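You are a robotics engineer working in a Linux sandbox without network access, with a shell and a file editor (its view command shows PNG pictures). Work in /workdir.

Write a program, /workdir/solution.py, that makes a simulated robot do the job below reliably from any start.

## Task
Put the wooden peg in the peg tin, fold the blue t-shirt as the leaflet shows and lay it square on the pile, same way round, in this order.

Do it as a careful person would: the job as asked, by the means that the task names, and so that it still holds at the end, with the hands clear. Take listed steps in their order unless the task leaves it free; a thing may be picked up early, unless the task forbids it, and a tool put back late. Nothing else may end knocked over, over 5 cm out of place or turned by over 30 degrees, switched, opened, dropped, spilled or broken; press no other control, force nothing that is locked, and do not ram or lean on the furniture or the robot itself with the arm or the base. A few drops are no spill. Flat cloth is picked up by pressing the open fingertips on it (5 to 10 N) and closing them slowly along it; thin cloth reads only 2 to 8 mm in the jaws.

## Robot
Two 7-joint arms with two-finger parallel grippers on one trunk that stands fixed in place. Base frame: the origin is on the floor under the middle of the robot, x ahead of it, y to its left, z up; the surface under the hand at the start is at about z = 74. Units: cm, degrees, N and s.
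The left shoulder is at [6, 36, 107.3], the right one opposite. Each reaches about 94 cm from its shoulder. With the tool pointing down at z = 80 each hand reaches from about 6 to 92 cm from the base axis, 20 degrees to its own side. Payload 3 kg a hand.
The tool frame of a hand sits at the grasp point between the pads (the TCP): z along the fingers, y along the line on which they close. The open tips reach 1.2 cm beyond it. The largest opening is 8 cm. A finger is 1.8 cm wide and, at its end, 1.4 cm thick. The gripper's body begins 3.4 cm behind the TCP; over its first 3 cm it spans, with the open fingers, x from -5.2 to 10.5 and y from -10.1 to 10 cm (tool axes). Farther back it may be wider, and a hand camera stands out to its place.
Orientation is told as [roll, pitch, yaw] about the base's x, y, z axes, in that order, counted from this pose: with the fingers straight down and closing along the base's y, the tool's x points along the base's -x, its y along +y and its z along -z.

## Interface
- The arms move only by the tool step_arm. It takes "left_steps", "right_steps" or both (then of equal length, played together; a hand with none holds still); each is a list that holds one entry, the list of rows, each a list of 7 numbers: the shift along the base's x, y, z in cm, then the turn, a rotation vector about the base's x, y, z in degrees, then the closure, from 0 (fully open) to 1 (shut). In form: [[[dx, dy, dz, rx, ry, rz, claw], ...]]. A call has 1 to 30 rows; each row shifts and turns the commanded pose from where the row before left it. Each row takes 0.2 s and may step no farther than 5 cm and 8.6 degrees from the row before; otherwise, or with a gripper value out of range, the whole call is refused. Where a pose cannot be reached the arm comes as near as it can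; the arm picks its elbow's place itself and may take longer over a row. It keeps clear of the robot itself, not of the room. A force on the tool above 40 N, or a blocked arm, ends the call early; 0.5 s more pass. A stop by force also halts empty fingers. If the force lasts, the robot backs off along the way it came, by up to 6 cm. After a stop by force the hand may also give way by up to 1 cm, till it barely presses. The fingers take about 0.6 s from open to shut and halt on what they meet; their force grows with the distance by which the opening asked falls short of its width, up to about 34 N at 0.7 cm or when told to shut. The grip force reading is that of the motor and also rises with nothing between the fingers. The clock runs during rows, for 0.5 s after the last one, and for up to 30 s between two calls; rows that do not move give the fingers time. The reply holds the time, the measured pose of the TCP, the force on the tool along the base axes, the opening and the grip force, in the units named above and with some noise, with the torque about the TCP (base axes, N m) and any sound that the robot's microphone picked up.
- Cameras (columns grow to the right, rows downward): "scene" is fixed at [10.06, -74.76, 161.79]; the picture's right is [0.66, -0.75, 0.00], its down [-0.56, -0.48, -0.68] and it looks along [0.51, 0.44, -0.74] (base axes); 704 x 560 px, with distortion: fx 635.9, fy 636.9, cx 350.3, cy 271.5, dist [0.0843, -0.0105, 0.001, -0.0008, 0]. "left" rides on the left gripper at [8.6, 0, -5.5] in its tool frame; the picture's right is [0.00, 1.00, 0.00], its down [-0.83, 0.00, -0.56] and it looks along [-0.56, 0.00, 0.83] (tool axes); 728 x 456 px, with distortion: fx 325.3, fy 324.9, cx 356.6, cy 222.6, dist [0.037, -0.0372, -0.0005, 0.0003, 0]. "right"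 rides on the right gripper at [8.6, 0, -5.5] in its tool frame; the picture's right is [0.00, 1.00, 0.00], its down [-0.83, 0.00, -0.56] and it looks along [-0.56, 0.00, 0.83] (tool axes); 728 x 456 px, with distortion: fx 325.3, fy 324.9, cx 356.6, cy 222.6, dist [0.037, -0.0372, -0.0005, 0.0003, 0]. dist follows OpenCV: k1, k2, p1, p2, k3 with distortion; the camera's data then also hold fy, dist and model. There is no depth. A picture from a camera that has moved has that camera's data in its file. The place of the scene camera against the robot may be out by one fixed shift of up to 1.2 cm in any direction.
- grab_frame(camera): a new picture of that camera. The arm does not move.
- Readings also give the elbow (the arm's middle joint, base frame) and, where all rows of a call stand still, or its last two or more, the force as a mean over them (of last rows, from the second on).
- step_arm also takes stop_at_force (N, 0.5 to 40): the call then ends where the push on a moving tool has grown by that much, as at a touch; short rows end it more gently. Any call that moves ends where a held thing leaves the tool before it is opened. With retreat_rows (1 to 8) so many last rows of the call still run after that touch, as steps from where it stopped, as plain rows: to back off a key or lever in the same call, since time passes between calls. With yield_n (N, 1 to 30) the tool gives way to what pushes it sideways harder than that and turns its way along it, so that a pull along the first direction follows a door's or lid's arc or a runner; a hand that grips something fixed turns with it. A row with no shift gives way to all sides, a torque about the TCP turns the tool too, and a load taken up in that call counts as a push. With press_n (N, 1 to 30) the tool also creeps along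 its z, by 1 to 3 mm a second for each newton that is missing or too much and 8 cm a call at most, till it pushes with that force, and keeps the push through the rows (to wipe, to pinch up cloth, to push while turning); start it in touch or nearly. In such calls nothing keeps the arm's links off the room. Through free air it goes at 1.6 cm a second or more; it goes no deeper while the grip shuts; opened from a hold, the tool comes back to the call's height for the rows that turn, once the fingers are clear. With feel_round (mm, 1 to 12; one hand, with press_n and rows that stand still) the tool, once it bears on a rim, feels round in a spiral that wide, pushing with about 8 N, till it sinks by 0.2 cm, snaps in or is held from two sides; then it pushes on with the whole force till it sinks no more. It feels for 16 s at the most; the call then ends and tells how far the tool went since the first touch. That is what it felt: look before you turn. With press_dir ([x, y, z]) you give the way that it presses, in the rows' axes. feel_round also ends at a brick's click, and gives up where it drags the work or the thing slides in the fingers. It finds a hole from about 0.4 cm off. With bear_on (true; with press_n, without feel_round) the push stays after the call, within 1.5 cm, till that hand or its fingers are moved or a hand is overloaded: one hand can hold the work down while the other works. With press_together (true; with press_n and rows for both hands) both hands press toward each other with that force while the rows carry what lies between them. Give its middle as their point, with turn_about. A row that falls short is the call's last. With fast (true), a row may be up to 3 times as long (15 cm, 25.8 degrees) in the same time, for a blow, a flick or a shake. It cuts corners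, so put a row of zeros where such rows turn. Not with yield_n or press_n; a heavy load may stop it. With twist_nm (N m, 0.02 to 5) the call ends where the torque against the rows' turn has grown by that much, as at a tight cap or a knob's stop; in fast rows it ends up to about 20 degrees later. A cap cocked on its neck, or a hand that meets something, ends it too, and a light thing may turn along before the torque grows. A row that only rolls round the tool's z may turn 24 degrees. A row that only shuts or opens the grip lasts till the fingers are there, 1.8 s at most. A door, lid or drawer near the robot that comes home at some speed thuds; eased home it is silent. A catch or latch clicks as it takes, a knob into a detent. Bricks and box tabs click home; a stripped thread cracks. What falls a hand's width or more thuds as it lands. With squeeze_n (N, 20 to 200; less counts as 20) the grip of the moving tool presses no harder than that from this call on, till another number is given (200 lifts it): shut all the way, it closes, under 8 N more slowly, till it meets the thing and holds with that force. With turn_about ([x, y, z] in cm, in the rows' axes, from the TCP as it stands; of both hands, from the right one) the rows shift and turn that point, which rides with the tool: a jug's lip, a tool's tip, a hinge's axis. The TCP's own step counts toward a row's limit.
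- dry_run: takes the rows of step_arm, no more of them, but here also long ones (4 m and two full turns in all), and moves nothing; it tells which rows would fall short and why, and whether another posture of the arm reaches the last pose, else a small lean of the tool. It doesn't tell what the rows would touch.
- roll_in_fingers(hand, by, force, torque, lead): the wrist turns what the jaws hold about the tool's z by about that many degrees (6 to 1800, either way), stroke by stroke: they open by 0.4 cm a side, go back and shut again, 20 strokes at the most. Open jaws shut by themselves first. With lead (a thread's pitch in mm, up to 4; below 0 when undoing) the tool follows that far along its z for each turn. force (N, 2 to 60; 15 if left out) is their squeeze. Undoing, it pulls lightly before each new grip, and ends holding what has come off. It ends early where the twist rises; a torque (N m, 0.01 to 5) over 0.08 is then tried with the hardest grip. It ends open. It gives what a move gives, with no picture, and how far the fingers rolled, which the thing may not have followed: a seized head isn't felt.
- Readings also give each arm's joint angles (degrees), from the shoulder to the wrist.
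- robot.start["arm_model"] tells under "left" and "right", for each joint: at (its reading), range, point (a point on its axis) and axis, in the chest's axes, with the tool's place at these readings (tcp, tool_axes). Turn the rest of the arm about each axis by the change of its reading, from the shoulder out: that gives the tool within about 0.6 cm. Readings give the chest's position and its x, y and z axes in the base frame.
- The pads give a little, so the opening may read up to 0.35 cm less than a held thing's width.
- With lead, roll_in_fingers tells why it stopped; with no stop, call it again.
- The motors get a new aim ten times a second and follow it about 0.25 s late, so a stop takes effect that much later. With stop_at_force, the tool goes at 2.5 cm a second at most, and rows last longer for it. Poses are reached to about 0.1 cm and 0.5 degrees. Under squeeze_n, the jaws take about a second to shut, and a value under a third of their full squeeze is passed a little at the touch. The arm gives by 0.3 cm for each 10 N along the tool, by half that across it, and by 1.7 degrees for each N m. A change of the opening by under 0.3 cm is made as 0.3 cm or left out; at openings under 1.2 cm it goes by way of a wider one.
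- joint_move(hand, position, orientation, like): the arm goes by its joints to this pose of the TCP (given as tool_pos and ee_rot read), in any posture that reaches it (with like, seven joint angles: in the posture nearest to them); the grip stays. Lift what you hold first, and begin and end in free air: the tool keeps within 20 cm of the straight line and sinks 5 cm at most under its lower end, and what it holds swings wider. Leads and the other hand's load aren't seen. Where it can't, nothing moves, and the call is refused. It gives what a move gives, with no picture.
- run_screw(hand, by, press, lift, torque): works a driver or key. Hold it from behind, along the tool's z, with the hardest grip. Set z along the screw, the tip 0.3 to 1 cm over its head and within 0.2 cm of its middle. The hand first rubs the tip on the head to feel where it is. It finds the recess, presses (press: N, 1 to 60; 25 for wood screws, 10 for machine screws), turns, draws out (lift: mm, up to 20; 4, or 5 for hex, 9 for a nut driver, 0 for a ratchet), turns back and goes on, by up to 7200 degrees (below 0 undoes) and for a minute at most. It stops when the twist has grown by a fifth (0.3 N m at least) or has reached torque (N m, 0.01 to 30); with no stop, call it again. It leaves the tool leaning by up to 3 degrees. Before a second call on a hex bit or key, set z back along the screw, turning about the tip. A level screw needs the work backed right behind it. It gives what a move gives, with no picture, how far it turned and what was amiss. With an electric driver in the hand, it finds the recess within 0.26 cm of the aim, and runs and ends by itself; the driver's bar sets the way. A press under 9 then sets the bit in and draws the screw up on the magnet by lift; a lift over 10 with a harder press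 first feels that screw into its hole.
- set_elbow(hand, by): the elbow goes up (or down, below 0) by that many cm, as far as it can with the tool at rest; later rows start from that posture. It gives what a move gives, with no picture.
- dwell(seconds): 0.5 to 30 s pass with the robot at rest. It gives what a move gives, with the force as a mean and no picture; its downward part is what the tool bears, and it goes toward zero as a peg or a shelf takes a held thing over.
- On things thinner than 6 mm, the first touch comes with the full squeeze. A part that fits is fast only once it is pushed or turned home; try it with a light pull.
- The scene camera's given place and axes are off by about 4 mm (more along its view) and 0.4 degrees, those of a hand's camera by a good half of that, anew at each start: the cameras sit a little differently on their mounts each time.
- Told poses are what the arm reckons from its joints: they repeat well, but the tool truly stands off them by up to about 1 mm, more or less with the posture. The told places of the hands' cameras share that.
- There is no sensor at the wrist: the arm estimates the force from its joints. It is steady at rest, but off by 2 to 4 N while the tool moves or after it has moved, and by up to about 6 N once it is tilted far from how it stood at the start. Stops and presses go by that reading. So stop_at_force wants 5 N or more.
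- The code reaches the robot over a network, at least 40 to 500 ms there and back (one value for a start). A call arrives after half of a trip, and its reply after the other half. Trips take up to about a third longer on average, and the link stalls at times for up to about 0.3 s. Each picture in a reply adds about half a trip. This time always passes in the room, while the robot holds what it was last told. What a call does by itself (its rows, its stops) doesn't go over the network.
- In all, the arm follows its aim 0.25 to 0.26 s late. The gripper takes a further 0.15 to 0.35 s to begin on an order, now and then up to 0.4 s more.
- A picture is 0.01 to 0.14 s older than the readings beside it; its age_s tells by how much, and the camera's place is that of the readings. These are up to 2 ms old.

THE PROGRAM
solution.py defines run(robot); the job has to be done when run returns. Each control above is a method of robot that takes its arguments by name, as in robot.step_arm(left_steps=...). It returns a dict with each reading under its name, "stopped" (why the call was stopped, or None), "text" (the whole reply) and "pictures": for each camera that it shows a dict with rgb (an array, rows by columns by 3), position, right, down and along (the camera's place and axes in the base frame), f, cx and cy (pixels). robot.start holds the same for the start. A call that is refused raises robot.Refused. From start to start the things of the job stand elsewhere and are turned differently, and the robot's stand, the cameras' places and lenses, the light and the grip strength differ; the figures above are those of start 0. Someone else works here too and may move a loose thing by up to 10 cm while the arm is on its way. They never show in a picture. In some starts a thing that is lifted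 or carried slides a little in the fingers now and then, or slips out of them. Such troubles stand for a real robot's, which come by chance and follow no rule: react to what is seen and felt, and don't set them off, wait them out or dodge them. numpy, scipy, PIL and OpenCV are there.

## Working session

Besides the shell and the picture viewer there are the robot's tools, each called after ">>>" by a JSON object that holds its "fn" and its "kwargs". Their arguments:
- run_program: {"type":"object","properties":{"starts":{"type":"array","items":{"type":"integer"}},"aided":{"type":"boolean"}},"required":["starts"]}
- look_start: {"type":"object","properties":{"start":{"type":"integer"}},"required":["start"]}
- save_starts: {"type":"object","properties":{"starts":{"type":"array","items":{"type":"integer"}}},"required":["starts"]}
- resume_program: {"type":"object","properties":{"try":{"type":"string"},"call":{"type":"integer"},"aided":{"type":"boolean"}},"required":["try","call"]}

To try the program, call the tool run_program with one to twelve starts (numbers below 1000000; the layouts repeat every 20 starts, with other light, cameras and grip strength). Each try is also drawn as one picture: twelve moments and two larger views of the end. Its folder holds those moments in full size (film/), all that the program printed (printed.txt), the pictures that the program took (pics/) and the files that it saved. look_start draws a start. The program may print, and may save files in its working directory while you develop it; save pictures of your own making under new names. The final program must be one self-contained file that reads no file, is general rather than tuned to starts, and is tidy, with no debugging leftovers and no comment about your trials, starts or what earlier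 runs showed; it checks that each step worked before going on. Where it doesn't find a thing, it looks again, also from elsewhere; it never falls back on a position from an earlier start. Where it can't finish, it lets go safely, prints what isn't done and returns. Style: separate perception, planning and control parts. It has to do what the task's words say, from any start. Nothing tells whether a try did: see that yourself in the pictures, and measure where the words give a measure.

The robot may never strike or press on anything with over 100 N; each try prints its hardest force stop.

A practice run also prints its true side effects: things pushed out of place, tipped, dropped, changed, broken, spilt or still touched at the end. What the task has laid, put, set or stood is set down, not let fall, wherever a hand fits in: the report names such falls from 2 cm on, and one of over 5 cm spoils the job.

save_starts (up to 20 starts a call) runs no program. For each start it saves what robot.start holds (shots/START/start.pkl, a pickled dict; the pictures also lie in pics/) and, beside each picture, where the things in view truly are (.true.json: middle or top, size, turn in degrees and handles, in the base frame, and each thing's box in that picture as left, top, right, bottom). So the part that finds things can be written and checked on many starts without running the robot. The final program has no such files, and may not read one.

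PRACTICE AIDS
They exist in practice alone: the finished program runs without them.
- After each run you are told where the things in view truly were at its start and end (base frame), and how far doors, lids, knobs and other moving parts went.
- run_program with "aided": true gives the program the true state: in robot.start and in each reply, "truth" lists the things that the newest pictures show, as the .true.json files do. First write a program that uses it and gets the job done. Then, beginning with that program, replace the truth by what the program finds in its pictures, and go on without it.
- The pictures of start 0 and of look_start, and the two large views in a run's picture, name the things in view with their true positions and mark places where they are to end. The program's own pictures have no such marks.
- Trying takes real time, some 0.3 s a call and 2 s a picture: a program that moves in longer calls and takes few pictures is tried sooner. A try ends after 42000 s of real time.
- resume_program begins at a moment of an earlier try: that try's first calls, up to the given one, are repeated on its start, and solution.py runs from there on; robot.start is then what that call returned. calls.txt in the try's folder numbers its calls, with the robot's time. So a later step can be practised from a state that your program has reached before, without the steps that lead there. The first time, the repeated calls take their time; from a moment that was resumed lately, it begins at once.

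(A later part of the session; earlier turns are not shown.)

```bash
cd /workdir; cat src/e_job.py
```

```text
# ----------------------------------------------------------------- the job

# Other places to look from when a thing isn't seen: shifts along x and y, and up.
OTHER_VIEWS = ((0.0, 0.0, 0.0), (7.0, 0.0, 8.0), (-6.0, -9.0, 4.0), (4.0, 9.0, 4.0))
WORK_AREA = {LEFT: np.array([49.0, 14.0]), RIGHT: np.array([50.0, -32.0])}


class Job:
    def __init__(self, arms):
        self.arms = arms
        self.tin = self.room = self.shirt = self.pile = None

    # Looking

    def look(self, hand, centre, height, find, yaw=0.0):
        """Looks down on a place, and again from elsewhere, till `find` makes out its thing."""
        for *shift, rise in OTHER_VIEWS:
            pose = viewing_pose(hand, centre + shift, height + rise, yaw)
            if self.arms.holds(hand):
                self.arms.carry({hand: [pose]})
            else:
                self.arms.follow({LEFT: [PARK], hand: [pose.opened(MAX_GAP)]})
            try:
                return find(self.arms.picture(hand))
            except NotSeen as error:
                note("NOT SEEN", error)
                failure = error
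        raise failure

    def look_at_shirt(self, name, centre, height, thickness, measure, yaw=0.0):
        """Measures the shirt from straight above, following it if it lies elsewhere."""
        def find(picture):
            shirt = measure(cloth_patches(picture, centre, 0.85 * height, thickness)[0])
            show(name, picture, shirt, thickness)
            return shirt

        for _ in range(ATTEMPTS):
            self.shirt = self.look(RIGHT, centre, height, find, yaw)
            if distance(self.shirt.middle.origin, centre) < 4.0:
                return
            centre = self.shirt.middle.origin

    def look_at_long_shirt(self, name, frame, side, half_width):
        """Measures the shirt before its hem is folded, with its axis taken from one side."""
        self.look_at_shirt(name, frame.point(self.shirt.length / 2, 0.0), 48.0, 0.5, lambda outline:
                           Garment(outline, frame).squared_to_side(side, half_width))

    def look_at_strip(self, name, frame):
        self.look_at_shirt(name, frame.point(self.shirt.length / 2, 0.0), 48.0, 0.7, lambda outline:
                           Garment(outline, frame).squared(FOLDED_SIDES))

    def look_at_packet(self, name, middle, yaw):
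        self.look_at_shirt(name, middle.origin, 38.0, 1.3, lambda outline:
                           garment_along(outline, middle.angle).squared(FOLDED_SIDES), yaw)

    def look_at_pile(self, centre, yaw=0.0):
        for _ in range(ATTEMPTS):
            def find(picture):
                pile = find_pile(picture, centre, 30.0)
                show("pile", picture, pile, 3.4)
                return pile
            self.pile = self.look(RIGHT, centre + 5.0 * heading(yaw), 42.0, find, yaw)
            if distance(self.pile.middle.origin, centre) < 4.0:
                return
            centre = self.pile.middle.origin

    def survey(self):
        """Finds the spread shirt, the pile and the leaflet behind them."""
        centre = WORK_AREA[RIGHT]

        def find(picture):
            pile = find_pile(picture, centre, 55.0)
            return (find_spread_shirt(picture, centre, 55.0), pile,
                    find_leaflet(picture, pile.middle.origin + [30.0, 15.0], (20.0, 45.0)))

        shirt, self.pile, leaflet = self.look(RIGHT, centre, 58.0, find)
        self.look_at_shirt("flat", shirt, 50.0, 0.3, spread_garment)
        self.room = Room(self.tin, leaflet, self.shirt.outline[:, 0].min())
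        note(self.room, self.pile.middle)

    # The peg

    def put_peg_in_tin(self):
        centre = WORK_AREA[LEFT]
        for _ in range(2 * ATTEMPTS):
            self.arms.follow({hand: [viewing_pose(hand, WORK_AREA[hand], 50.0)] for hand in HANDS})
            self.tin = self.look(LEFT, centre, 50.0, lambda picture: find_tin(picture, centre, 38.0))
            peg = self.look(LEFT, centre, 50.0,
                            lambda picture: find_peg(picture, centre, 36.0, self.tin))
            grip = plan_peg_grip(peg, self.tin)
            astride = self.grip_peg(grip, peg)
            if astride and self.take_peg_to_tin(grip, astride):
                return
        raise JobError("the peg didn't get into the tin")

    def grip_peg(self, grip, seen):
        """Returns the pose in which it is gripped, or None if it has moved away or was missed."""
        arms, hand = self.arms, grip.hand
        peg = self.look(hand, seen.origin, 26.0,
                        lambda picture: find_peg(picture, seen.origin, 18.0, self.tin))
        astride = grip.pick(peg, self.tin)
        arms.follow({hand: [astride.at_height(8.0)]})
        try:
            now = find_peg(arms.picture(hand), peg.origin, 8.0, self.tin)
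        except NotSeen:
            return None
        if distance(now.origin, peg.origin) > 1.3 or abs(wrap(now.angle - peg.angle, 180.0)) > 12:
            return None
        arms.feel_along({hand: [astride]}, 8.0)
        arms.set_gap((hand,), 0.0)
        if abs(arms.gap(hand) - 2 * PEG_RADIUS) < 0.7:
            return astride
        self.release_peg(hand)
        return None

    def take_peg_to_tin(self, grip, astride):
        """Returns whether it is in the tin afterwards; if it shifts in the fingers it is laid back."""
        arms, hand = self.arms, grip.hand
        width = arms.gap(hand)
        if not arms.carry({hand: [astride.at_height(11.0).opened(0.0)]}, 2.0):
            return False
        if not self.stand_peg_in_tin(grip, width) and arms.holds(hand):
            note("LAY BACK")
            path = laying_back_path(astride)
            arms.carry({hand: [arms.pose(hand).at_height(13.0), path[0].at_height(13.0)]})
            arms.feel_along({hand: path}, 12.0)
        self.release_peg(hand)
        self.look_at_tin(grip, 0.0)
        return tin_holds_peg(arms.picture(hand), self.tin)

    def stand_peg_in_tin(self, grip, width):
        """Returns whether the peg got down to the tin's floor, held as it was gripped."""
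        arms, hand = self.arms, grip.hand
        for _ in range(ATTEMPTS):
            arms.carry({hand: [grip.hover(self.tin)]})
            if abs(arms.gap(hand) - width) > 0.1:
                return False
            try:
                self.tin = find_tin(arms.picture(hand), self.tin, 2.5)
            except NotSeen:
                self.look_at_tin(grip, 7.0)
                continue
            entry, standing = grip.put(self.tin, 3.0), grip.put(self.tin, 0.0)
            arms.feel_along({hand: [entry.shifted(up=2.5), entry, standing]}, 7.0)
            return arms.pose(hand).height < standing.height + 1.3
        return False

    def look_at_tin(self, grip, aside):
        """Looks from a little to one side, if a held peg would hide it."""
        along = Frame(self.tin, grip.yaw_at(self.tin))
        self.tin = self.look(grip.hand, along.point(0.0, aside * SIDE_OF[grip.hand]), 26.0,
                             lambda picture: find_tin(picture, self.tin, 13.0), along.angle)

    def release_peg(self, hand):
        self.arms.set_gap((hand,), 2 * PEG_RADIUS + 1.0)
        self.arms.follow({hand: [self.arms.pose(hand).shifted(up=up) for up in (1.5, 9.0)]})

    # Handling cloth

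    def reach_in(self, poses):
        """The left hand goes in low first, so that the right arm can pass over it."""
        for hand, pose in poses.items():
            self.arms.follow({hand: [pose.at_height(11.0), pose]})

    def pair_up(self, pinches, frame):
        """Brings the hands back to back from the two sides."""
        self.arms.follow({hand: [pinch.pose(9.0).opened(MAX_GAP).shifted(
            frame.vector(0.0, 6.0 * SIDE_OF[hand]) - 5.0 * heading(pinch.outward))]
            for hand, pinch in pinches.items()})

    def aim(self, pinches, abreast):
        """Corrects pinches by a close look; hands that are to stay abreast get one correction."""
        arms, offsets = self.arms, {}
        arms.follow({hand: [pinch.pose(2.5).opened(MAX_GAP)] for hand, pinch in pinches.items()})
        for hand, pinch in pinches.items():
            offset = cloth_edge_offset(arms.picture(hand), pinch.edge, pinch.outward, pinch.thickness / 2)
            note("edge offset", hand, offset)
            if offset is not None:
                offsets[hand] = offset
        if abreast and offsets:
            offsets = dict.fromkeys(pinches, np.mean(list(offsets.values())))
        return {hand: replace(pinch, edge=pinch.edge + offsets.get(hand, 0.0) * heading(pinch.outward))
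                for hand, pinch in pinches.items()}

    def take(self, pinches, abreast):
        """Pinches the cloth, again and deeper with a hand that gets too little of it."""
        arms, pinches = self.arms, dict(pinches)
        hands = list(pinches)
        for _ in range(ATTEMPTS):
            aimed = self.aim({hand: pinches[hand] for hand in hands}, abreast)
            pinches.update(aimed)
            arms.follow({hand: [pinch.pose(clearance) for clearance in (
                2.2, 1.8, 1.4, 0.8, 0.55 - 0.55 * pinch.thickness)] for hand, pinch in aimed.items()})
            arms.press(hands, V["force"], 8)
            arms.pinch(aimed, V["force"])
            hands = [hand for hand in hands if not pinches[hand].least_gap < arms.gap(hand) < 1.5]
            if not hands:
                return pinches
            note("PINCH AGAIN", hands)
            arms.follow({hand: [arms.pose(hand).shifted(up=1.0)] for hand in hands})
            arms.set_gap(hands, MAX_GAP)
            for hand in hands:
                pinches[hand] = replace(pinches[hand], bite=pinches[hand].bite + 0.5)
        raise JobError("the fingers don't get hold of the cloth")

    def slide_shirt(self, place, side):
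        """Slides the shirt under both hands; returns False if it is near enough as it lies."""
        arms, frame = self.arms, self.shirt.frame
        poses = sliding_poses(self.shirt, side)
        if all(distance(pose.carried(frame, place).tip, pose.tip) < 1.2 for pose in poses.values()):
            return False
        self.reach_in({hand: pose.at_height(4.0) for hand, pose in poses.items()})
        arms.follow({hand: [pose] for hand, pose in poses.items()})
        arms.press(HANDS, 7.0)
        arms.press_along({hand: [pose.carried(frame, frame.toward(place, part)) for part in parts(3)]
                          for hand, pose in poses.items()}, 5.0, 1.4, 3.0)
        arms.follow({hand: [arms.pose(hand).shifted(up=up) for up in (2.0, 9.0)] for hand in HANDS})
        return True

    # Folding

    def fold_shirt(self):
        self.survey()
        half_width = self.shirt.width(BELOW_SLEEVES) / 2
        side = first_side(self.room, self.shirt)
        self.fold_side(side, half_width)
        for _ in range(ATTEMPTS):
            place = place_for_side_fold(self.room, self.shirt, -side)
            if not self.slide_shirt(place, side):
                break
            self.look_at_long_shirt("slid", place, -side, half_width)
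        self.fold_side(-side, self.shirt.width(BELOW_SLEEVES) - half_width)
        self.shirt = self.shirt.squared(FOLDED_SIDES)
        self.fold_hem()

    def fold_side(self, side, other_half):
        """Folds one side in; the other side's edge lies `other_half` from the axis."""
        arms = self.arms
        for _ in range(ATTEMPTS):
            frame, pinches = self.shirt.frame, side_pinches(self.shirt, side)
            self.reach_in({hand: pinch.pose(2.5).opened(MAX_GAP) for hand, pinch in pinches.items()})
            paths = side_fold_paths(frame, self.take(pinches, False), side)
            if not arms.carry(paths, 3.0):
                note("SLIP")
                arms.follow({hand: path[arms.progress(paths):] for hand, path in paths.items()}, 3.0)
            arms.let_go(paths, V["rel_gap"], frame.vector(0.0, -V["rel_len"] * side))
            self.look_at_long_shirt("side", frame, -side, other_half)
            if not side_pinches(self.shirt, side):
                return
        raise JobError("a side of the shirt doesn't stay folded in")

    def bring_strip_within_reach(self):
        """Returns how far it still has to be drawn in once its hem is held."""
        for _ in range(ATTEMPTS):
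            place, draw = place_for_hem_fold(self.room, self.shirt)
            if not self.slide_shirt(place, 0):
                break
            self.look_at_strip("strip", place)
        return draw

    def fold_hem(self):
        arms = self.arms
        for _ in range(ATTEMPTS):
            draw = self.bring_strip_within_reach()
            strip, pinches = self.shirt, hem_pinches(self.shirt)
            self.pair_up(pinches, strip.frame)
            paths = hem_fold_paths(strip, self.take(pinches, True), draw)
            if arms.carry(paths, 3.5):
                break
            note("SLIP")
            self.lay_back(paths, strip.frame.vector(-3.0, 0.0))
            self.look_at_strip("strip", strip.frame)
        else:
            raise JobError("the hem keeps slipping out of the fingers")
        arms.let_go(HANDS, V["hrel_gap"], strip.frame.vector(V["hrel_len"], 0.0))
        self.part_hands()
        self.look_at_packet("hem", strip.frame.moved(0.75 * strip.length - draw, 0.0), 0.0)
        if (abs(self.shirt.length - FOLDED_LENGTH) > 4.0
                or abs(self.shirt.width(FOLDED_SIDES) - FOLDED_WIDTH) > 4.0):
            raise JobError("the folded shirt doesn't have the leaflet's size")

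    def lay_back(self, paths, outward):
        """After a slip, takes what is still held back to where it lay."""
        reached = self.arms.progress(paths)
        self.arms.follow({hand: path[reached::-1] for hand, path in paths.items()}, 3.0)
        self.arms.let_go(HANDS, 2.5, outward)

    def part_hands(self):
        self.arms.follow({LEFT: [self.arms.pose(LEFT).shifted((0.0, 14.0), 6.0)]})

    # Onto the pile

    def lay_on_pile(self):
        meeting = plan_meeting(self.room, self.pile.middle)
        note(meeting)
        self.turn_packet(turning_place(self.room, meeting.packet.origin), meeting.packet)
        self.look_at_pile(self.pile.middle.origin)
        home = self.pile.middle
        self.push_pile(home, meeting.pile, -1)
        self.look_at_pile(meeting.pile.origin, 60.0)
        self.look_at_packet("turned", meeting.packet.moved(0.0, 0.0, 180.0), 60.0)
        self.turn_over(self.pile.middle)
        pile = self.pile
        picture = self.look(RIGHT, pile.middle.origin + 5 * heading(60), 42.0, lambda p: p, 60.0)
        show("laid", picture, Garment(cloth_patches(picture, pile.middle.origin, 30, 5.2)[0], pile.frame), 5.2); snap(self.arms, "scene")
        self.push_pile(pile.middle, home, 1)
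        picture = self.look(RIGHT, home.origin + 5 * heading(0), 42.0, lambda p: p, 0.0)
        show("end", picture, Garment(cloth_patches(picture, home.origin, 30, 5.2)[0], home.moved(-11, 0)), 5.2); snap(self.arms, "scene")

    def turn_packet(self, turning_place, goal):
        """Turns the packet round under the fingertips, so that its fold lies away from the robot."""
        arms, middle = self.arms, self.shirt.middle
        yaw = middle.angle - 85.0
        turn = 1.04 * (goal.angle + 180.0 - middle.angle)  # the cloth lags behind the fingers
        pose = Pose(above(middle.origin, 1.6), attitude(yaw), MAX_GAP)
        arms.follow({RIGHT: [pose.at_height(12.0), pose.at_height(4.5), pose]})
        arms.press((RIGHT,), 4.0, 6)
        path = [Pose(above(turning_place, 0.0), attitude(yaw + turn * part))
                for part in np.linspace(0, 1, 4)]
        arms.press_along({RIGHT: path + [replace(path[-1], tip=above(goal.origin, 0.0))]},
                         4.0, 2.0, 8.0)
        arms.follow({RIGHT: [arms.pose(RIGHT).shifted(up=up) for up in (1.5, 4.0, 12.0)]})

    def push_pile(self, start, goal, side):
        """Pushes the pile from one side, by its lowest shirt, so that it slides as a whole."""
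        arms = self.arms
        ready = pushing_pose(start, side, 2.5)
        arms.follow({RIGHT: [ready.at_height(height) for height in (14.0, 4.0, 2.0, ready.height)]})
        blocked = arms.feel_along({RIGHT: [pushing_pose(frame, side)
                                           for frame in pushing_way(start, goal, side)]}, 15.0, 4.0)
        note("PUSH", blocked, arms.readings["right_wrist_force"], arms.readings["right_ft_torque"])
        away = goal.vector(0.0, 3.0 * side)
        arms.follow({RIGHT: [arms.pose(RIGHT).shifted(away, up) for up in (0.5, 13.0)]})
        if blocked:
            raise JobError("the pile doesn't slide")

    def turn_over(self, pile):
        """Lifts the packet by its fold and lays it, collar first and face up, on the pile."""
        arms = self.arms
        for _ in range(ATTEMPTS):
            fold = Frame(self.shirt.frame.origin, wrap(self.shirt.frame.angle + 180.0))
            pinches = packet_pinches(fold)
            self.pair_up(pinches, fold)
            self.take(pinches, True)
            lifting = lifting_paths(fold)
            if arms.carry(lifting):
                break
            note("SLIP")
            self.lay_back(lifting, fold.vector(3.0, 0.0))
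            self.part_hands()
            self.look_at_packet("again", self.shirt.middle, 60.0)
        else:
            raise JobError("the folded shirt keeps slipping out of the fingers")
        snap(arms, "scene")
        if not arms.carry(laying_paths(fold, pile)):
            raise JobError("the folded shirt slipped out of the fingers")
        arms.let_go(HANDS, V["lay_gap"], pile.vector(-V["lay_len"], 0.0), V["lay_up"], V["lay_swing"])
        self.part_hands()


def run(robot):
    arms = Arms(robot)
    job = Job(arms)
    job.put_peg_in_tin()
    if V.get("quick"):
        return
    job.fold_shirt()
    job.lay_on_pile()
```

```bash
cd /workdir; cat src/b_see.py
```

```text
# -------------------------------------------------------------- perception

def project(picture, points):
    """The pixels at which points appear, and whether they lie within the picture."""
    rays = points - np.asarray(picture["position"])
    depth = np.maximum(rays @ np.asarray(picture["along"]), 1e-3)
    x = rays @ np.asarray(picture["right"]) / depth
    y = rays @ np.asarray(picture["down"]) / depth
    k1, k2, p1, p2, k3 = picture.get("dist", np.zeros(5))
    r2 = np.minimum(x * x + y * y, 2.2)
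    radial = 1 + r2 * (k1 + r2 * (k2 + r2 * k3))
    col = picture["cx"] + picture["f"] * (x * radial + 2 * p1 * x * y + p2 * (r2 + 2 * x * x))
    row = picture["cy"] + picture.get("fy", picture["f"]) * (
        y * radial + p1 * (r2 + 2 * y * y) + 2 * p2 * x * y)
    rows, cols = picture["rgb"].shape[:2]
    return col, row, (col > 0) & (col < cols - 1) & (row > 0) & (row < rows - 1)


def finger_mask(picture):
    """The pixels of a hand camera's picture that its fingers may cover."""
    mask = np.zeros(picture["rgb"].shape[:2], np.uint8)
    finger = np.array([[0.31, 0.20], [0.66, 0.20], [1.25, 0.80], [0.50, 0.80], [0.31, 0.52]])
    finger[:, 0] -= (MAX_GAP - picture["gap"]) * np.array([0.045, 0.045, 0.06, 0.06, 0.045])
    for side in (1, -1):
        corners = finger * [side, 1] * picture["f"] + [picture["cx"], picture["cy"]]
        cv2.fillPoly(mask, [corners.astype(np.int32)], 1)
    return mask


class TopView:
    """A hand camera's picture redrawn as from straight above, true for things at one height."""

    def __init__(self, picture, frame, reach, height, pixel=0.1):
        self.frame, self.pixel, self.height = frame, pixel, height
        self.eye = np.asarray(picture["position"])
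        self.corner = -np.broadcast_to(reach, 2)
        self.places = frame.world(np.stack(
            np.meshgrid(*(np.arange(low, -low, pixel) for low in self.corner)), -1))
        col, row, within = project(
            picture, np.dstack([self.places, np.full(self.places.shape[:2], TABLE_Z + height)]))
        col, row = col.astype(np.float32), row.astype(np.float32)
        self.rgb = cv2.remap(picture["rgb"], col, row, cv2.INTER_LINEAR)
        self.seen = within & (cv2.remap(finger_mask(picture), col, row, cv2.INTER_NEAREST) == 0)
        self.red, self.green, self.blue = np.moveaxis(
            cv2.GaussianBlur(self.rgb.astype(np.float32), (0, 0), 1.0), -1, 0)

    def world(self, pixels):
        return self.frame.world(self.corner + self.pixel * np.asarray(pixels, float))

    def cloth(self):
        return (self.blue > self.red) & self.seen

    def on_wood(self, values):
        """The usual value on the table top."""
        wood = self.seen & (self.red > 1.3 * self.blue) & (self.red < 2.0 * self.green)
        if not wood.any():
            raise NotSeen("the table can't be seen")
        return np.median(values[wood])

    def yellow(self):
        return (self.green - self.blue) / (self.red + self.green + self.blue + 40)

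    def colourless(self):
        """What is white, grey or black, judged against the colour of the table."""
        yellow = self.yellow()
        reddish = (self.red > 2.2 * self.green) & (self.red > 0.3 * self.on_wood(self.red))
        bluish = self.blue > 1.3 * self.red + 3
        return (yellow < self.on_wood(yellow) - 0.045) & ~reddish & ~bluish & self.seen

    def on_table(self):
        """Where most of what is seen around is wood or cloth, and not the floor."""
        wood = (self.green > 0.5 * self.on_wood(self.green)) & (self.red < 1.8 * self.green)
        votes = np.where(wood & ~self.colourless() | self.cloth(), 1.0, -1.0) * self.seen
        return cv2.blur(votes, (int(18.0 / self.pixel),) * 2, borderType=cv2.BORDER_CONSTANT) > 0

    def behind_tin(self, tin):
        """What the tin hides."""
        hidden, eye_height = np.zeros_like(self.seen), self.eye[2] - TABLE_Z
        for height in np.linspace(0.0, TIN_HEIGHT, 6):
            scale = (eye_height - height) / (eye_height - self.height)
            passed = self.eye[:2] + scale * (self.places - self.eye[:2])
            hidden |= np.linalg.norm(passed - tin, axis=-1) < TIN_RADIUS + 0.7
        return hidden

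    def outlines(self, mask, least_area, thinnest=0.5):
        """The outlines of a mask's patches, largest first."""
        size = int(thinnest / self.pixel) | 1
        mask = cv2.morphologyEx(mask.astype(np.uint8), cv2.MORPH_OPEN,
                                cv2.getStructuringElement(cv2.MORPH_ELLIPSE, (size, size)))
        contours, _ = cv2.findContours(mask, cv2.RETR_EXTERNAL, cv2.CHAIN_APPROX_NONE)
        return [self.world(c[:, 0]) for c in sorted(contours, key=cv2.contourArea, reverse=True)
                if cv2.contourArea(c) * self.pixel ** 2 >= least_area]


def area(outline):
    return cv2.contourArea(outline.astype(np.float32))


def centroid(outline):
    m = cv2.moments(outline.astype(np.float32))
    return np.array([m["m10"], m["m01"]]) / m["m00"]


def find_tin(picture, near, reach):
    """The middle of the tin: grey and black just inside its rim all round, but not just outside."""
    view = TopView(picture, Frame(near, 0.0), reach + 2 * TIN_RADIUS, TIN_HEIGHT, 0.15)
    grey = np.clip((0.95 - view.yellow() / view.on_wood(view.yellow())) / 0.3, 0.0, 1.0)
    grey = np.where(view.seen, grey * (view.blue < 1.3 * view.red + 3), 0.3).astype(np.float32)
    grid = view.pixel * np.dstack(np.mgrid[-36:37, -36:37])
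    halves = []
    for angle in range(0, 360, 60):
        inner, outer = ((np.abs(np.linalg.norm(grid, axis=-1) - TIN_RADIUS - offset) < 0.4)
                        & (grid @ heading(angle) > 0) for offset in (-0.5, 0.3))
        halves.append(cv2.filter2D(grey, -1, inner / inner.sum() - outer / outer.sum()))
    score = cv2.GaussianBlur((np.mean(halves, axis=0) + np.min(halves, axis=0)) / 2, (0, 0), 0.7)
    score *= view.on_table() & (np.linalg.norm(view.places - near, axis=-1) < reach)
    _, best, _, pixel = cv2.minMaxLoc(score)
    note("tin score", round(best, 2), view.world(pixel))
    if best < 0.3:
        raise NotSeen("the peg tin can't be seen")
    return view.world(pixel)


def tin_holds_peg(picture, tin):
    """Whether a streak of the colour of wood crosses the tin's grey inside."""
    view = TopView(picture, Frame(tin, 0.0), 8.0, TIN_HEIGHT)
    inside = view.seen & (np.linalg.norm(view.places - tin, axis=-1) < TIN_RADIUS - 0.7)
    streaks = cv2.morphologyEx(view.yellow() / view.on_wood(view.yellow()), cv2.MORPH_TOPHAT,
                               cv2.getStructuringElement(cv2.MORPH_ELLIPSE, (21, 21)))
    note("tin share", np.percentile(streaks[inside], 95))
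    return np.sum(inside & (streaks > 0.48)) > 0.05 * inside.sum()


def peg_contrast(brightness, angle, pixel):
    """At each pixel, how much darker a peg lying there at this angle is than all around it."""
    span = pixel * np.arange(-int(6.0 / pixel), int(6.0 / pixel) + 1)
    grid = np.stack(np.meshgrid(span, span), -1)
    a, b = np.moveaxis(Frame(np.zeros(2), angle).local(grid), -1, 0)

    def mean(at_a, at_b, half_a, half_b):
        weight = (np.clip((half_a - np.abs(a - at_a)) / pixel + 0.5, 0, 1)
                  * np.clip((half_b - np.abs(b - at_b)) / pixel + 0.5, 0, 1))
        return cv2.filter2D(brightness, -1, weight / weight.sum(), borderType=cv2.BORDER_CONSTANT)

    thirds = [mean(at, 0.0, 1.4, PEG_RADIUS) for at in (-2.8, 0.0, 2.8)]
    around = ([mean(at, side, 2.0, 0.4) for at in (-2.0, 2.0) for side in (-1.5, 1.5)]
              + [mean(at, 0.0, 0.5, PEG_RADIUS) for at in (-5.0, 5.0)])
    least = np.min(around, axis=0) - np.max(thirds, axis=0)
    return (least + np.mean(around, axis=0) - np.mean(thirds, axis=0)) / 2 * (least > 0.1)


def find_peg(picture, near, reach, tin):
    """The middle and the axis of the peg, where it lies outside the tin."""
    view = TopView(picture, Frame(near, 0.0), reach, PEG_RADIUS, 0.2)
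    light = cv2.erode(view.rgb[..., 1], cv2.getStructuringElement(cv2.MORPH_CROSS, (3, 3)))
    light = np.clip(view.seen * light / view.on_wood(light), 0.2, 0.9)
    light[view.cloth() | view.behind_tin(tin)] = 0.9
    brightness = np.log(light / 0.2).astype(np.float32)
    free = view.on_table()

    def best_at(angle):
        _, score, _, pixel = cv2.minMaxLoc(free * peg_contrast(brightness, angle, view.pixel))
        return score, angle, pixel

    _, rough, _ = max(map(best_at, np.arange(-90.0, 90.0, 10.0)))
    score, angle, pixel = max(map(best_at, rough + np.arange(-5.0, 5.1, 2.5)))
    note("peg score", round(score, 2), view.world(pixel), angle)
    if score < 0.4:
        raise NotSeen("the peg can't be seen")
    return Frame(view.world(pixel), angle)


def find_leaflet(picture, near, reach):
    """The near left corner of the leaflet's ground, which ends where bare table is seen."""
    view = TopView(picture, Frame(near, 0.0), reach, 0.0, 0.2)
    white = view.colourless() & (view.blue > 1.3 * view.on_wood(view.blue))
    white = cv2.morphologyEx(white.astype(np.uint8), cv2.MORPH_CLOSE, np.ones((11, 11), np.uint8))
    patches = view.outlines(white, least_area=12.0, thinnest=1.2)
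    if patches:
        x, y = np.vstack(patches).T
        beside = view.places[view.seen & (white == 0)] - [x.min() + 6.0, 0.0]
        beside = beside[(np.abs(beside[:, 0]) < 1.0) & (beside[:, 1] > y[x < x.min() + 9.0].max())]
        if len(beside):
            return np.array([x.min(), beside[:, 1].min()])
    raise NotSeen("the leaflet can't be seen")


def cloth_patches(picture, near, reach, height, pixel=0.1):
    """The outlines of the garment-sized blue patches, the one nearest to `near` first."""
    view = TopView(picture, Frame(near, 0.0), reach, height, pixel)
    patches = view.outlines(view.cloth(), least_area=200.0)
    if not patches:
        raise NotSeen("the cloth can't be seen")
    return sorted(patches, key=lambda patch: distance(centroid(patch), near))


@dataclass(frozen=True)
class Edge:
    """A straight edge: one coordinate as a function of the other."""
    offset: float
    slope: float

    def at(self, place):
        return self.offset + self.slope * place

    @property
    def angle(self):
        return float(np.degrees(np.arctan(self.slope)))


def fit_edge(along, across, span, side):
    """The line through the outermost points on one side (+1 or -1), untroubled by a few bumps."""
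    places, values = [], []
    for place in np.arange(span[0], span[1] + 0.01, 0.5):
        near = np.abs(along - place) < 0.15
        if near.any():
            places.append(place)
            values.append(side * np.max(side * across[near]))
    if len(places) < 4:
        raise NotSeen("an edge of the cloth isn't where it should be")
    places, values = np.array(places), np.array(values)
    i, j = np.triu_indices(len(places), max(1, len(places) // 3))
    slope = np.median((values[j] - values[i]) / (places[j] - places[i]))
    return Edge(float(np.median(values - slope * places)), float(slope))


@dataclass(frozen=True)
class Garment:
    """An outline with its axes: from the middle of the lower edge toward the collar."""
    outline: np.ndarray
    frame: Frame

    @property
    def points(self):
        return self.frame.local(self.outline)

    @property
    def length(self):
        return float(self.points[:, 0].max())

    @property
    def middle(self):
        """The same axes, halfway to the collar."""
        return self.frame.moved(self.length / 2, 0.0)

    def extent(self, side, part=(0.0, 1.0)):
        """How far this part of its length reaches to one side of the axis."""
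        a, b = self.points.T
        return float(np.max(side * b[(a >= part[0] * self.length) & (a <= part[1] * self.length)]))

    def side_edge(self, side, part):
        a, b = self.points.T
        return fit_edge(a, b, np.multiply(part, self.length), side)

    def lower_edge(self):
        a, b = self.points.T
        return fit_edge(b, a, (-7.0, 7.0), -1)

    def width(self, part):
        middle = np.mean(part) * self.length
        return self.side_edge(1, part).at(middle) - self.side_edge(-1, part).at(middle)

    def cuff(self, side):
        """The outer tip of a sleeve and the edge of its opening."""
        a, b = self.points.T
        tip = np.median(a[side * b > np.max(side * b) - 0.2])
        return tip, fit_edge(a, b, (tip - 7.0, tip - 1.5), side)

    def squared(self, part):
        """The same garment with its axes laid midway between its side edges."""
        garment = self
        for _ in range(3):
            left, right = garment.side_edge(1, part), garment.side_edge(-1, part)
            garment = garment.with_axis((left.offset + right.offset) / 2,
                                        (left.angle + right.angle) / 2)
        return garment

    def squared_to_side(self, side, half_width):
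        """The same garment with its axes laid half a width from one side edge."""
        garment = self
        for _ in range(3):
            edge = garment.side_edge(side, BELOW_SLEEVES)
            garment = garment.with_axis(edge.offset - side * half_width, edge.angle)
        return garment

    def with_axis(self, offset, turn):
        turned = replace(self, frame=self.frame.moved(0.0, offset, turn))
        return replace(self, frame=turned.frame.moved(turned.lower_edge().offset, 0.0))


# The parts of a garment's length over which its sides are straight, spread and folded.
BELOW_SLEEVES, FOLDED_SIDES = (0.08, 0.5), (0.12, 0.8)


def garment_along(outline, angle):
    """A garment with rough axes through its middle at this angle."""
    frame = Frame(centroid(outline), angle)
    return Garment(outline, frame.moved(frame.local(outline)[:, 0].min(), 0.0))


def find_spread_shirt(picture, near, reach):
    """Roughly where the spread shirt lies."""
    outline = max(cloth_patches(picture, near, reach, 0.3, 0.15), key=area)
    if area(outline) < 2.5 * FOLDED_WIDTH * FOLDED_LENGTH:
        raise NotSeen("the spread t-shirt can't be seen")
    return centroid(outline)


def spread_garment(outline):
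    """A spread shirt's axis is its mirror line, and its sleeves are at the collar's end."""
    centre, sample = centroid(outline), outline[::max(1, len(outline) // 200)]

    def mismatch(angle):
        points = Frame(centre, angle).local(sample)
        return np.linalg.norm(points[:, None] - points * [1, -1], axis=2).min(axis=1).mean()

    angle = min(np.arange(-90.0, 90.0, 2.0), key=mismatch)
    note("mismatch", mismatch(angle))
    if mismatch(angle) > 1.0:
        raise NotSeen("the spread t-shirt can't be seen whole")
    a, b = Frame(centre, angle).local(outline).T
    angle = angle if a[np.argmax(np.abs(b))] > 0 else wrap(angle + 180)
    return garment_along(outline, angle).squared(BELOW_SLEEVES)


def red_print(picture, outline, height):
    """The middle of the red print within an outline, or None."""
    view = TopView(picture, Frame(centroid(outline), 0.0), 16.0, height)
    red = view.seen & (view.red > 1.1 * (view.green + view.blue) + 5)
    for patch in view.outlines(red, least_area=12.0):
        if cv2.pointPolygonTest(outline.astype(np.float32), tuple(centroid(patch)), False) > 0:
            return centroid(patch)
    return None


def find_pile(picture, near, reach, height=PILE_HEIGHT - 0.8):
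    """The folded shirts, face up: their print lies toward the fold, away from the collar."""
    for outline in cloth_patches(picture, near, reach, height):
        middle = red_print(picture, outline, height)
        if middle is not None and area(outline) < 2 * FOLDED_WIDTH * FOLDED_LENGTH:
            toward_collar = bearing(centroid(outline) - middle)
            box_angle = cv2.minAreaRect(outline.astype(np.float32))[2]
            angle = toward_collar + wrap(box_angle - toward_collar, 90.0)
            return garment_along(outline, angle).squared(FOLDED_SIDES)
    raise NotSeen("the pile can't be seen")


def cloth_edge_offset(picture, point, outward, height):
    """How far beyond `point`, in the direction `outward`, the cloth ends; None if unseen."""
    view = TopView(picture, Frame(point, outward), (2.5, 0.8), height, 0.05)
    share = view.cloth().mean(axis=0)
    if share[:4].mean() < 0.7 or share[-4:].mean() > 0.3:
        return None
    return float(view.corner[0] + view.pixel * share.sum())
```

```bash
cd /workdir; ls runs | tail -30; cut -c1-330 runs/018_start179/log.txt | tail -45
```

```text
016_start145
016_start148
016_start152
016_start154
016_start157
016_start17
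017_start112
017_start161
017_start163
017_start164
017_start166
017_start168
017_start169
017_start173
017_start176
017_start177
017_start178
017_start179
018_start112
018_start161
018_start163
018_start164
018_start166
018_start168
018_start169
018_start173
018_start176
018_start177
018_start178
018_start179
edge offset left 0.15000000000000036
edge offset right 0.10000000000000009
t=51.8 fold_side/take/follow | l [26.6, -10.0, 74.8] [-4, 0, 4] F[1, -1, 2] gap 3.71 gf 0 q[-70, -38, 143, 131, 61, 26, 26] | r [55.3, 0.2, 74.7] [-4, 0, 36] F[0, 0, -1] gap 3.74 gf 0 q[26, 41, 11, 111, -21, 31, 16]
t=54.2 fold_side/take/press | l [26.6, -10.1, 74.1] [-4, 0, 4] F[2, 0, 8] gap 3.74 gf 0 q[-71, -39, 144, 130, 61, 26, 26] | r [55.3, 0.1, 74.1] [-3, 0, 36] F[-3, -3, 6] gap 3.71 gf 0 q[25, 42, 11, 110, -21, 30, 15]
t=57.1 fold_side/take/pinch | l [26.8, -11.7, 74.1] [-4, 0, 4] F[1, 3, 8] gap 0.38 gf 4 q[-70, -41, 143, 128, 60, 27, 28] | r [56.3, -1.2, 74.1] [-4, 0, 36] F[-1, 2, 8] gap 0.38 gf 24 q[24, 42, 10, 110, -21, 30, 14]
t=61.8 fold_shirt/fold_side/carry | l [27.3, -20.8, 75.2] [0, 0, 3] F[0, 1, 2] gap 0.24 gf 24 q[-71, -50, 140, 109, 50, 40, 42] | r [58.2, -26.2, 75.0] [0, 0, -29] F[0, 0, 1] gap 0.35 gf 24 q[10, 31, 1, 129, -1, 21, 40]
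t=63.2 fold_side/let_go/set_gap | l [27.3, -20.8, 75.2] [0, 0, 3] F[0, 1, 2] gap 2.45 gf 0 q[-71, -50, 140, 109, 50, 40, 42] | r [58.1, -26.2, 75.0] [0, 0, -28] F[1, 0, 0] gap 2.45 gf 0 q[10, 31, 1, 129, -1, 21, 40]
t=65.5 fold_side/let_go/follow | l [27.5, -23.8, 83.3] [0, 0, 3] F[2, 0, 1] gap 2.45 gf 0 q[-82, -37, 150, 107, 26, 43, 57] | r [58.3, -29.3, 83.0] [0, 0, -28] F[1, -2, -1] gap 2.45 gf 0 q[6, 19, 1, 132, 0, 29, 36]
t=70.1 look_at_shirt/look/follow | l [40.0, 42.0, 99.1] [0, 0, 0] F[1, 0, 0] gap 8.01 gf 0 q[-129, 58, 121, 156, -50, 72, 30] | r [46.3, -24.2, 112.8] [0, 20, 0] F[0, 0, 1] gap 8.01 gf 0 q[8, -11, 5, 119, 6, 92, 12]
   truth {'centre': [48.1, -27.2, 74.4], 'top_z': 75.9, 'own_corners': [[26.0, -42.0, 74.2], [25.5, -22.6, 75.4], [58.9, -30.1, 75.4], [61.2, -48.1, 74.2]], 'neck': [67.9, -22.2, 74.2]}
SHOW side [ 24.89 -25.03] ang 4.0 len 43.91 left 8.96..8.10 right -16.37..-16.37 ext 8.9 25.4 a0 -0.0 hemang -0.7
choice [2.5 4.  0.1] worst margin 2.1 #3
t=74.7 slide_shirt/reach_in/follow | l [28.0, -20.3, 78.0] [0, 0, 4] F[1, 0, 2] gap 1.99 gf 0 q[-75, -43, 144, 112, 41, 39, 46]
t=77.5 slide_shirt/reach_in/follow | r [59.9, -18.1, 78.0] [0, 0, 4] F[-2, 0, -1] gap 2.03 gf 0 q[13, 31, 5, 122, -6, 27, 19]
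t=79.3 fold_shirt/slide_shirt/follow | l [28.0, -20.2, 74.9] [0, 0, 4] F[1, 0, 2] gap 1.99 gf 0 q[-77, -47, 146, 111, 43, 36, 45] | r [59.9, -18.0, 74.9] [0, 0, 4] F[1, 0, 0] gap 2.03 gf 0 q[13, 35, 4, 121, -6, 24, 19]
t=81.2 fold_shirt/slide_shirt/press | l [28.0, -20.2, 74.4] [0, 0, 4] F[1, 1, 4] gap 1.99 gf 0 q[-77, -47, 146, 110, 44, 36, 45] | r [60.0, -17.9, 74.4] [0, 0, 4] F[-4, -1, 6] gap 2.03 gf 0 q[14, 36, 4, 121, -6, 24, 19]
t=83.2 fold_shirt/slide_shirt/press_along | l [30.2, -16.3, 74.4] [0, 0, 4] F[0, -3, 5] gap 1.99 gf 0 q[-78, -45, 146, 116, 46, 34, 39] | r [62.0, -14.0, 74.4] [0, 0, 4] F[-2, -3, 7] gap 2.03 gf 0 q[17, 39, 4, 113, -6, 27, 22]
t=85.4 fold_shirt/slide_shirt/follow | l [30.2, -16.2, 83.2] [0, 0, 4] F[2, 0, 0] gap 1.99 gf 0 q[-71, -34, 136, 120, 37, 40, 45] | r [61.9, -13.9, 83.1] [0, 0, 4] F[0, -1, -1] gap 2.03 gf 0 q[16, 28, 6, 116, -5, 36, 20]
t=89.1 look_at_shirt/look/follow | l [40.0, 42.0, 99.0] [0, 0, 0] F[0, -2, 0] gap 8.01 gf 0 q[-128, 61, 120, 156, -52, 74, 31] | r [48.0, -19.4, 112.7] [0, 20, 0] F[0, 0, -2] gap 7.98 gf 0 q[11, -6, 7, 114, 7, 92, 17]
   truth {'centre': [50.2, -23.2, 74.4], 'top_z': 75.7, 'own_corners': [[28.2, -38.2, 74.2], [27.8, -18.7, 75.2], [61.0, -26.1, 75.4], [63.5, -44.1, 74.2]], 'neck': [70.1, -18.2, 74.2]}
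SHOW slid [ 27.12 -21.24] ang 4.2 len 43.82 left 9.29..7.70 right -16.37..-16.37 ext 9.2 25.4 a0 0.0 hemang 0.1
choice [0.1 0.5 0.1] worst margin 2.2 #3
t=94.5 fold_side/reach_in/follow | l [30.8, -36.3, 77.0] [4, 0, 4] F[1, -1, 1] gap 8.01 gf 0 q[-88, -73, 140, 55, 41, 68, 61]
t=95.9 fold_side/reach_in/follow | r [49.9, -22.9, 108.5] [0, 18, -4] F[1, -1, -1] gap 7.98 gf 0 q[9, -6, 5, 119, 6, 84, 17]
   !! ['stopped in row 3 (left hand): the arm was blocked (arm near the other arm); the commanded pose is now the measured one']
Traceback (most recent call last):
  File "solution.py", line 1491, in run
    _run(robot)
    ~~~~^^^^^^^
  File "solution.py", line 1437, in run
    job.fold_shirt()
    ~~~~~~~~~~~~~~^^
  File "solution.py", line 1302, in fold_shirt
    self.fold_side(-side, self.shirt.width(BELOW_SLEEVES) - half_width)
    ~~~~~~~~~~~~~~^^^^^^^^^^^^^^^^^^^^^^^^^^^^^^^^^^^^^^^^^^^^^^^^^^^^^
  File "solution.py", line 1311, in fold_side
    self.reach_in({hand: pinch.pose(2.5).opened(MAX_GAP) for hand, pinch in pinches.items()})
    ~~~~~~~~~~~~~^^^^^^^^^^^^^^^^^^^^^^^^^^^^^^^^^^^^^^^^^^^^^^^^^^^^^^^^^^^^^^^^^^^^^^^^^^^^
  File "solution.py", line 1233, in reach_in
    self.arms.follow({hand: [pose.at_height(11.0), pose]})
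    ~~~~~~~~~~~~~~~~^^^^^^^^^^^^^^^^^^^^^^^^^^^^^^^^^^^^^^
  File "solution.py", line 999, in follow
    raise JobError(stopped)
<run_path>.JobError: stopped in row 3 (left hand): the arm was blocked (arm near the other arm); the commanded pose is now the measured one
```

```bash
cd /workdir; ls runs/018_start179 runs/018_start179/film; ls runs | grep -E "start(19|119|139|159|179)$"
```

```text
runs/018_start179:
calls.txt
film
film.png
log.txt
o01_flat.jpg
o02_side.jpg
o03_slid.jpg
pics
printed.txt
solution.py

runs/018_start179/film:
00_0s.png
01_8s.png
02_24s.png
03_30s.png
04_38s.png
05_52s.png
06_57s.png
07_70s.png
08_78s.png
09_83s.png
10_95s.png
11_96s.png
011_start19
015_start119
017_start179
018_start179
```

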